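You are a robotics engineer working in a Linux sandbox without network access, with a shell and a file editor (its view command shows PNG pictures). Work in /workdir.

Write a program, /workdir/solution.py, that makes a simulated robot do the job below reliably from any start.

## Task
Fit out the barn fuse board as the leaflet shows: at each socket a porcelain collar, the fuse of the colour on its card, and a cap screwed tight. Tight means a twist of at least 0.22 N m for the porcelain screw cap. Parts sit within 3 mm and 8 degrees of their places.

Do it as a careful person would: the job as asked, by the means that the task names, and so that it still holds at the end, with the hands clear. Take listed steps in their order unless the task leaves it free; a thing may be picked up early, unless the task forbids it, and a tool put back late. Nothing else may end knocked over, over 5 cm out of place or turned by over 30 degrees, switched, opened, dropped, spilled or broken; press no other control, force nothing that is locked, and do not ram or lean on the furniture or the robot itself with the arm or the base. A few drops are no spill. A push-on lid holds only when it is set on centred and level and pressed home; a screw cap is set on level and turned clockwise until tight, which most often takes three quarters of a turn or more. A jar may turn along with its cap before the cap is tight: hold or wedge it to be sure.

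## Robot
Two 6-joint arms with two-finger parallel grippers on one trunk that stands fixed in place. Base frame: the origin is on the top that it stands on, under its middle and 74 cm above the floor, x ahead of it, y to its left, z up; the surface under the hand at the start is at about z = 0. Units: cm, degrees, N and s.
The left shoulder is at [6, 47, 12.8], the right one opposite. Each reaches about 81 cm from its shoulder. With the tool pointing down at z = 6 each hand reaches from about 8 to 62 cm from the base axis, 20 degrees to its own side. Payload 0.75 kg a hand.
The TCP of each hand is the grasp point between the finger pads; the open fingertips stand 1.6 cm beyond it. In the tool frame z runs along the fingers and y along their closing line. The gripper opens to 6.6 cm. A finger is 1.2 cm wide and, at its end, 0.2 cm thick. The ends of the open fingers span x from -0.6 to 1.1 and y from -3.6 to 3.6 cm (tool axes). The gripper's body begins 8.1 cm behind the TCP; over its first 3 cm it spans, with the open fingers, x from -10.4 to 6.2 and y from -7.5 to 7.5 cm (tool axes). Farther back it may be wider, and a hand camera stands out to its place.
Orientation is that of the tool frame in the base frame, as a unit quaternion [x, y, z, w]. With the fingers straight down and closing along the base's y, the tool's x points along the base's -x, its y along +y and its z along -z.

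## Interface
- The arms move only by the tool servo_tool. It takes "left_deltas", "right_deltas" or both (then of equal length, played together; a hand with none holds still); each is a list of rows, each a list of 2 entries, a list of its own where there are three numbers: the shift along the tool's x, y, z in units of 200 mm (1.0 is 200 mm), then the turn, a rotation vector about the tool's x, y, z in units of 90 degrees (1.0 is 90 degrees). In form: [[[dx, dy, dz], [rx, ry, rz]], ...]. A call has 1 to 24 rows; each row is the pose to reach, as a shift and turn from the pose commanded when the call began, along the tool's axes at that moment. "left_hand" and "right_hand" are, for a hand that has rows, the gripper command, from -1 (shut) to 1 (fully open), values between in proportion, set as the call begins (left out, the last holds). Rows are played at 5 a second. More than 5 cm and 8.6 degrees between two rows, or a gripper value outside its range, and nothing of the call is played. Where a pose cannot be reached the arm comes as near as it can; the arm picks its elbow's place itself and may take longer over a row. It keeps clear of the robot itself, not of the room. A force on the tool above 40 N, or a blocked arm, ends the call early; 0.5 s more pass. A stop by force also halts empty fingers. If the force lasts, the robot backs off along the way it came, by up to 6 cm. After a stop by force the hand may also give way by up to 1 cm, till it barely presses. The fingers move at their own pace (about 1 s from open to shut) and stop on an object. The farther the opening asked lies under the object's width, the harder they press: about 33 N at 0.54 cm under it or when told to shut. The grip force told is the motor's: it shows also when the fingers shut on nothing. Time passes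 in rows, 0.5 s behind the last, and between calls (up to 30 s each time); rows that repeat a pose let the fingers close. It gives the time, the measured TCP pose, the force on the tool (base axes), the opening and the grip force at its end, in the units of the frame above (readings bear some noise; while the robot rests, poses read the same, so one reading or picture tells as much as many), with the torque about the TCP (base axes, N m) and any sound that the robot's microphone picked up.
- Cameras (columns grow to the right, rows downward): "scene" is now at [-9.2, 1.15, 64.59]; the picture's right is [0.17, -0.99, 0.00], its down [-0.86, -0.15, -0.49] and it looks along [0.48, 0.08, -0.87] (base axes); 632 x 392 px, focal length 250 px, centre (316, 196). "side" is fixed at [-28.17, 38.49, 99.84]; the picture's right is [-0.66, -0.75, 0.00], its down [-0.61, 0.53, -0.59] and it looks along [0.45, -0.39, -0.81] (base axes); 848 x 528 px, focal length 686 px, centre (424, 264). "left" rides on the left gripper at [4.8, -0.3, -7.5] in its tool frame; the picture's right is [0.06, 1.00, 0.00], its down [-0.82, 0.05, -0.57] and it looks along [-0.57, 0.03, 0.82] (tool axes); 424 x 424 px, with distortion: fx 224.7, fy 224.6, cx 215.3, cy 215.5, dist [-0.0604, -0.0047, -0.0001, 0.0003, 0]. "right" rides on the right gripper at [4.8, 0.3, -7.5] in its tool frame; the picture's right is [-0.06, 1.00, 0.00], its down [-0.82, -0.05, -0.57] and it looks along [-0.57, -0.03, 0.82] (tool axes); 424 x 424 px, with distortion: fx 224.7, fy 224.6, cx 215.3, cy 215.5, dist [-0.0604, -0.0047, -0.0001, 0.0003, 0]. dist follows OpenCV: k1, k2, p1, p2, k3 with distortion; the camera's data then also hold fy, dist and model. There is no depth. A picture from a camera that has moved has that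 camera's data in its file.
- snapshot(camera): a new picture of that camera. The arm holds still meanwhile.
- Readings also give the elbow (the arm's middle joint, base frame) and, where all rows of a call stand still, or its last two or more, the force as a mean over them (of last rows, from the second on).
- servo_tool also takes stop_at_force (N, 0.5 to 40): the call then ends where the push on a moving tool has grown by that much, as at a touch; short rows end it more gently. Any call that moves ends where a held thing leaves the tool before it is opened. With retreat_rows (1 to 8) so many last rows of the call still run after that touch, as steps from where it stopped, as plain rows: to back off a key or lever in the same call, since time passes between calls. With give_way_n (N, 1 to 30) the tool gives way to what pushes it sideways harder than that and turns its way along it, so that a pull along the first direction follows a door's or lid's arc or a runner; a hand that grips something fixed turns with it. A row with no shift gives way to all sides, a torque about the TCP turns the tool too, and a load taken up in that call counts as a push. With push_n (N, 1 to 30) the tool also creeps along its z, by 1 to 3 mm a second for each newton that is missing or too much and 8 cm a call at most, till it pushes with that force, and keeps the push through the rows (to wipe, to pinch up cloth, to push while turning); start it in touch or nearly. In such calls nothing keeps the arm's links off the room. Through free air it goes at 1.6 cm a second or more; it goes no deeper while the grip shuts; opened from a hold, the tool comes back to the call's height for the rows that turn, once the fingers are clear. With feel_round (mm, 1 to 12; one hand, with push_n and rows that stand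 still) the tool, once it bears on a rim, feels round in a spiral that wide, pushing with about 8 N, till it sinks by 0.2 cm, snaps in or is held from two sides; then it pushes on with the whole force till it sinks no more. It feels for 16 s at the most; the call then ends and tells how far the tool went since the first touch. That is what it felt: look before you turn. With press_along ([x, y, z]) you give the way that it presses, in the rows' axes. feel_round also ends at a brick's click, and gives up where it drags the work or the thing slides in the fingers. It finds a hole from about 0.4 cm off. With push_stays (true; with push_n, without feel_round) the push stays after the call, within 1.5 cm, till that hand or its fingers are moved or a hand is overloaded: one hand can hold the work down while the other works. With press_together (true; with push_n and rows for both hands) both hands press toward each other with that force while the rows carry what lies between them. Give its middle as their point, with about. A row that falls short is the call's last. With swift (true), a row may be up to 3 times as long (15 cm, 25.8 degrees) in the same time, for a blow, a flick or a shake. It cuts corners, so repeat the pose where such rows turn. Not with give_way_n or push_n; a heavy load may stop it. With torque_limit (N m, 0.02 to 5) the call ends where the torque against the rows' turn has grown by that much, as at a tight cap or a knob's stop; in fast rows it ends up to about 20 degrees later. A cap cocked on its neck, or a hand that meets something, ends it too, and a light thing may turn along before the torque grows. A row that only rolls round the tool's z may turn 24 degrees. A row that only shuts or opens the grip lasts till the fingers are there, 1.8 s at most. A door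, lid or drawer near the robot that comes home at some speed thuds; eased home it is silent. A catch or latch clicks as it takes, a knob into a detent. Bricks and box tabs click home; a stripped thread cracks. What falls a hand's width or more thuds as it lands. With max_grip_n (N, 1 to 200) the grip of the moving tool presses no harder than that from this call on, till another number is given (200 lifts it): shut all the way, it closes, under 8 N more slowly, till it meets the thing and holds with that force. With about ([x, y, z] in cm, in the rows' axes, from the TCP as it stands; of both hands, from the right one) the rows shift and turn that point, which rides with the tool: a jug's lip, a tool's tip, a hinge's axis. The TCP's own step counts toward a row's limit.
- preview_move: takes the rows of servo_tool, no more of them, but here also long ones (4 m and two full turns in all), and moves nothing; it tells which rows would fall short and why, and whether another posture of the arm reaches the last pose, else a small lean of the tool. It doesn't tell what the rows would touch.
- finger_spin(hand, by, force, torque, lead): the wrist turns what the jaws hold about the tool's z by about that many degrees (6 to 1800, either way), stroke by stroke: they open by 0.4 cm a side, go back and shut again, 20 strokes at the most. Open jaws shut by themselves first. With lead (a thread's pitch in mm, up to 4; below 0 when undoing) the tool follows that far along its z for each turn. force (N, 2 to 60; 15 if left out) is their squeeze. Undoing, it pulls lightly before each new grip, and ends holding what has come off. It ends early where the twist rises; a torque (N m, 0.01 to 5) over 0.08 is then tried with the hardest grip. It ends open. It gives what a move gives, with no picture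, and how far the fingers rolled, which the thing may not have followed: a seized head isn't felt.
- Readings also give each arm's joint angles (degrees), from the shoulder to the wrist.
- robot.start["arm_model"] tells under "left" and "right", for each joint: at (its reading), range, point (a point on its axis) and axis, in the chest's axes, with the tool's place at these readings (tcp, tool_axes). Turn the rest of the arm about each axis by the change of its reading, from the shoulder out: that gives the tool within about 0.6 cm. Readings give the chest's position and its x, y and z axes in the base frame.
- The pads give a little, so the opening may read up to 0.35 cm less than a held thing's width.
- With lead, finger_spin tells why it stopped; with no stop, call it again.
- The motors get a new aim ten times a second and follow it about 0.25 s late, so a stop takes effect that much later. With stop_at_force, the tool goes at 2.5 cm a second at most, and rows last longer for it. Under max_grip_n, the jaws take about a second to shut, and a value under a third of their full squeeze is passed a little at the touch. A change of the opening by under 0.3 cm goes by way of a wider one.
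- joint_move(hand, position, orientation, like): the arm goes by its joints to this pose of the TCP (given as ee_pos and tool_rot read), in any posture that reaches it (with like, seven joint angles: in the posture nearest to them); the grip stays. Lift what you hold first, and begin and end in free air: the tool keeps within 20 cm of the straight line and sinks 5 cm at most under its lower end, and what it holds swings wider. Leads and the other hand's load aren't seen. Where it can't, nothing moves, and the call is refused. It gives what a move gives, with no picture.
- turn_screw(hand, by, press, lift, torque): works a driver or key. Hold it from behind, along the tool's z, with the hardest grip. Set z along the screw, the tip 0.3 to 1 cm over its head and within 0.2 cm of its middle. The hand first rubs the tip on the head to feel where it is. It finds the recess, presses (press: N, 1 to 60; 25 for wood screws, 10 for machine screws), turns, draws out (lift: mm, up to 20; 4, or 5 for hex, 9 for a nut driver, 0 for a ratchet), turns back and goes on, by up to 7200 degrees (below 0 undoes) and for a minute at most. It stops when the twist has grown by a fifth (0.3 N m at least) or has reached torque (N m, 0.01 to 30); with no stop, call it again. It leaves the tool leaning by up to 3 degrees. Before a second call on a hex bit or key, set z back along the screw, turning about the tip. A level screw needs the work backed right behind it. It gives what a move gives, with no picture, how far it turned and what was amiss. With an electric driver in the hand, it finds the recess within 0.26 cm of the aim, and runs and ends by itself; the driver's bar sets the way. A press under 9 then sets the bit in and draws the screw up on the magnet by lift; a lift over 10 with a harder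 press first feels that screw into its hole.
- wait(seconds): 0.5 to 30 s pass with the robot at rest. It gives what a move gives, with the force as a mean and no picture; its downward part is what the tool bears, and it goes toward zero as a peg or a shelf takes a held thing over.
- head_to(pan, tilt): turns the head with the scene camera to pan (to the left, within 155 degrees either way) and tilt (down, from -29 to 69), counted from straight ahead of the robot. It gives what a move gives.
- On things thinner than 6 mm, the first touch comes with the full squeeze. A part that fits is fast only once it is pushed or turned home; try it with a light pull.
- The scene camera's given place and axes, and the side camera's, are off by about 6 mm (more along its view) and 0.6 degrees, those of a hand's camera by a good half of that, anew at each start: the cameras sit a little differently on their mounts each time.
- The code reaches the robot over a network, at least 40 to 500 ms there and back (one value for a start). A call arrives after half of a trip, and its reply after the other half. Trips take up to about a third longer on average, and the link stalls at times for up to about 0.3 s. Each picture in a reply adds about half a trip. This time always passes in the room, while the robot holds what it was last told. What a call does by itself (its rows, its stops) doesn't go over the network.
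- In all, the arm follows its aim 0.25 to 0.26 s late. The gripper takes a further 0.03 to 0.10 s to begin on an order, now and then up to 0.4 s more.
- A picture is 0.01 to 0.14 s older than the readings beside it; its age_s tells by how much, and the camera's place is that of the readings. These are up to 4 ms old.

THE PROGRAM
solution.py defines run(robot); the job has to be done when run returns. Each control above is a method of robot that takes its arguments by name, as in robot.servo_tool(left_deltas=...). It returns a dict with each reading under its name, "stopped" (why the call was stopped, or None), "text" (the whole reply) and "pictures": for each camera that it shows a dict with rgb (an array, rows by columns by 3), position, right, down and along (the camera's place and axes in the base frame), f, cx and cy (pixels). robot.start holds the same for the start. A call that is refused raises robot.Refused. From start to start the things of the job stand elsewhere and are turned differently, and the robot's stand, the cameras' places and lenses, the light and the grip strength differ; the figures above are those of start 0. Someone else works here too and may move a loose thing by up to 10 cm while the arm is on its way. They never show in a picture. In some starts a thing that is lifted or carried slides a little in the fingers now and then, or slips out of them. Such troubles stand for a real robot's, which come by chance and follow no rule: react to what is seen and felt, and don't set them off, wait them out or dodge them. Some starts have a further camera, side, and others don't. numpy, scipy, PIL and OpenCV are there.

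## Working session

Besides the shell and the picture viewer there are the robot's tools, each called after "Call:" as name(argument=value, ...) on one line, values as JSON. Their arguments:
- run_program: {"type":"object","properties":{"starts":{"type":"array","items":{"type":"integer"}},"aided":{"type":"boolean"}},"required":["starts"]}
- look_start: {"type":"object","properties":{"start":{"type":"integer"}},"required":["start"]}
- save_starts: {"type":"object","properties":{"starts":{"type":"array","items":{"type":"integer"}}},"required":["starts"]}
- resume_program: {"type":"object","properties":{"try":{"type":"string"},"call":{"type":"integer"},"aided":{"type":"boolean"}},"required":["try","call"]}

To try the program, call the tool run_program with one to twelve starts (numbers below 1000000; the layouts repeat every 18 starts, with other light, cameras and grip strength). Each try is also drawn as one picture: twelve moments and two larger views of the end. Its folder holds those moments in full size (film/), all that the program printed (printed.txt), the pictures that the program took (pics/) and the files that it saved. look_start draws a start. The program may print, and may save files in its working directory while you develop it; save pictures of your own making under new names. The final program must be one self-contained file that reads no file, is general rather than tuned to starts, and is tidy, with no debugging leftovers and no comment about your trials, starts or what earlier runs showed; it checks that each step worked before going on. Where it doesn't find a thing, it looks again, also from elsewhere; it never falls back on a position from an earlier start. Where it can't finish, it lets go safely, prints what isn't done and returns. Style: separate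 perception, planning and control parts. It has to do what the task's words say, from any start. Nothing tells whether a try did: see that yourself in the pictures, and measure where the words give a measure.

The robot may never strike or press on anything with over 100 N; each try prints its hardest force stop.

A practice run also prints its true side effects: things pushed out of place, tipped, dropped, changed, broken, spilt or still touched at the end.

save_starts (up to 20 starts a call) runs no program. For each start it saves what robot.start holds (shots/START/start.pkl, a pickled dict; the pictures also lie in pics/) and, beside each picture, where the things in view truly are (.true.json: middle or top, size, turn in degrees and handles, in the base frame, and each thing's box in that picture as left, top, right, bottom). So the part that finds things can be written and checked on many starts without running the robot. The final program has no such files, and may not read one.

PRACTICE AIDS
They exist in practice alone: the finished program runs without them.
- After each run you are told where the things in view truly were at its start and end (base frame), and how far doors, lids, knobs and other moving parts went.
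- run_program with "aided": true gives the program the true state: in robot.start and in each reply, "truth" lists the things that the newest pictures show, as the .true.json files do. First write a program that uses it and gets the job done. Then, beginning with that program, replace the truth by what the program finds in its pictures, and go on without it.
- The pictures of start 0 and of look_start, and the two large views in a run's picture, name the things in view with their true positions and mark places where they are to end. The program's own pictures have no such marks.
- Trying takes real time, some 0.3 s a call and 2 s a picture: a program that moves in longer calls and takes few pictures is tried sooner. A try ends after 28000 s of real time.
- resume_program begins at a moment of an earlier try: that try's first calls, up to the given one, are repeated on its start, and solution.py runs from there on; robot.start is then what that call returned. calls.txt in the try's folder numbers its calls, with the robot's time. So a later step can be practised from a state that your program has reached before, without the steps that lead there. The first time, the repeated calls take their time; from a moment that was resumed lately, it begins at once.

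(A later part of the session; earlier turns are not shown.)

View /workdir/runs/022_start73/film.png

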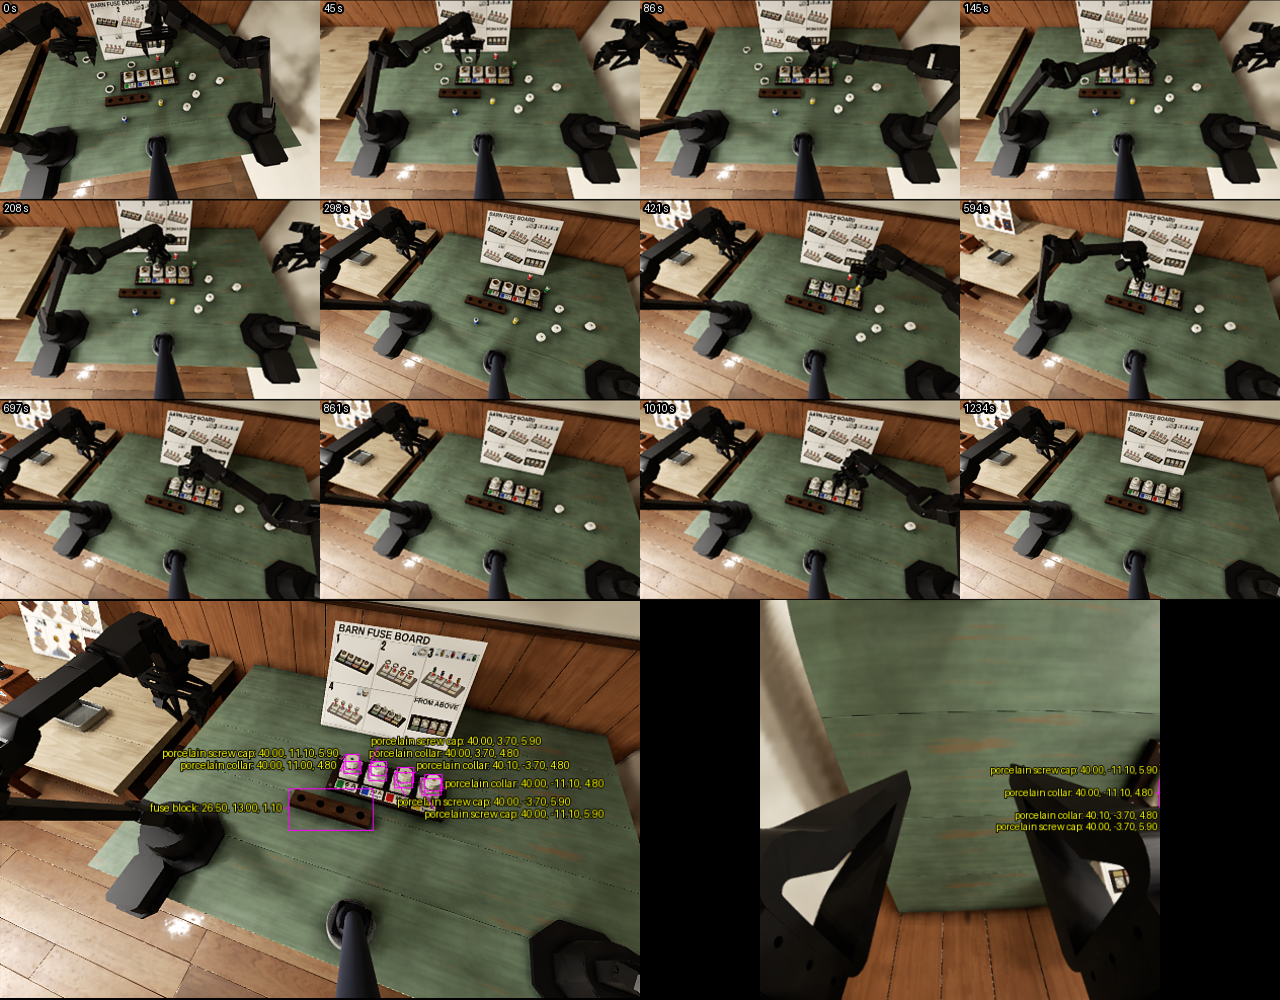

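```bash
cd /workdir && cmp solution.py keep/v2.py && echo identical && python3 -m py_compile solution.py && echo compiles && wc -l solution.py && grep -nE "^\s*(import|from) " solution.py && (grep -nE "open\(|np\.load|imread|imwrite|pickle|truth" solution.py || echo "no file access / truth use"); for d in runs/022_start*; do echo "== $d"; cat $d/printed.txt; done
```

```text
identical
compiles
1979 solution.py
7:import contextlib
8:import itertools
9:from collections import Counter, namedtuple
11:import cv2
12:import numpy as np
13:from scipy.spatial.transform import Rotation
no file access / truth use
== runs/022_start70
All four sockets are fitted out and their caps are tight.
== runs/022_start71
All four sockets are fitted out and their caps are tight.
== runs/022_start72
All four sockets are fitted out and their caps are tight.
== runs/022_start73
Setback: the collar is not where it was.
All four sockets are fitted out and their caps are tight.
== runs/022_start74
All four sockets are fitted out and their caps are tight.
== runs/022_start75
All four sockets are fitted out and their caps are tight.
== runs/022_start76
All four sockets are fitted out and their caps are tight.
== runs/022_start77
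All four sockets are fitted out and their caps are tight.
== runs/022_start78
All four sockets are fitted out and their caps are tight.
== runs/022_start79
Setback: the cap is not where it was.
All four sockets are fitted out and their caps are tight.
== runs/022_start80
All four sockets are fitted out and their caps are tight.
== runs/022_start81
All four sockets are fitted out and their caps are tight.
```

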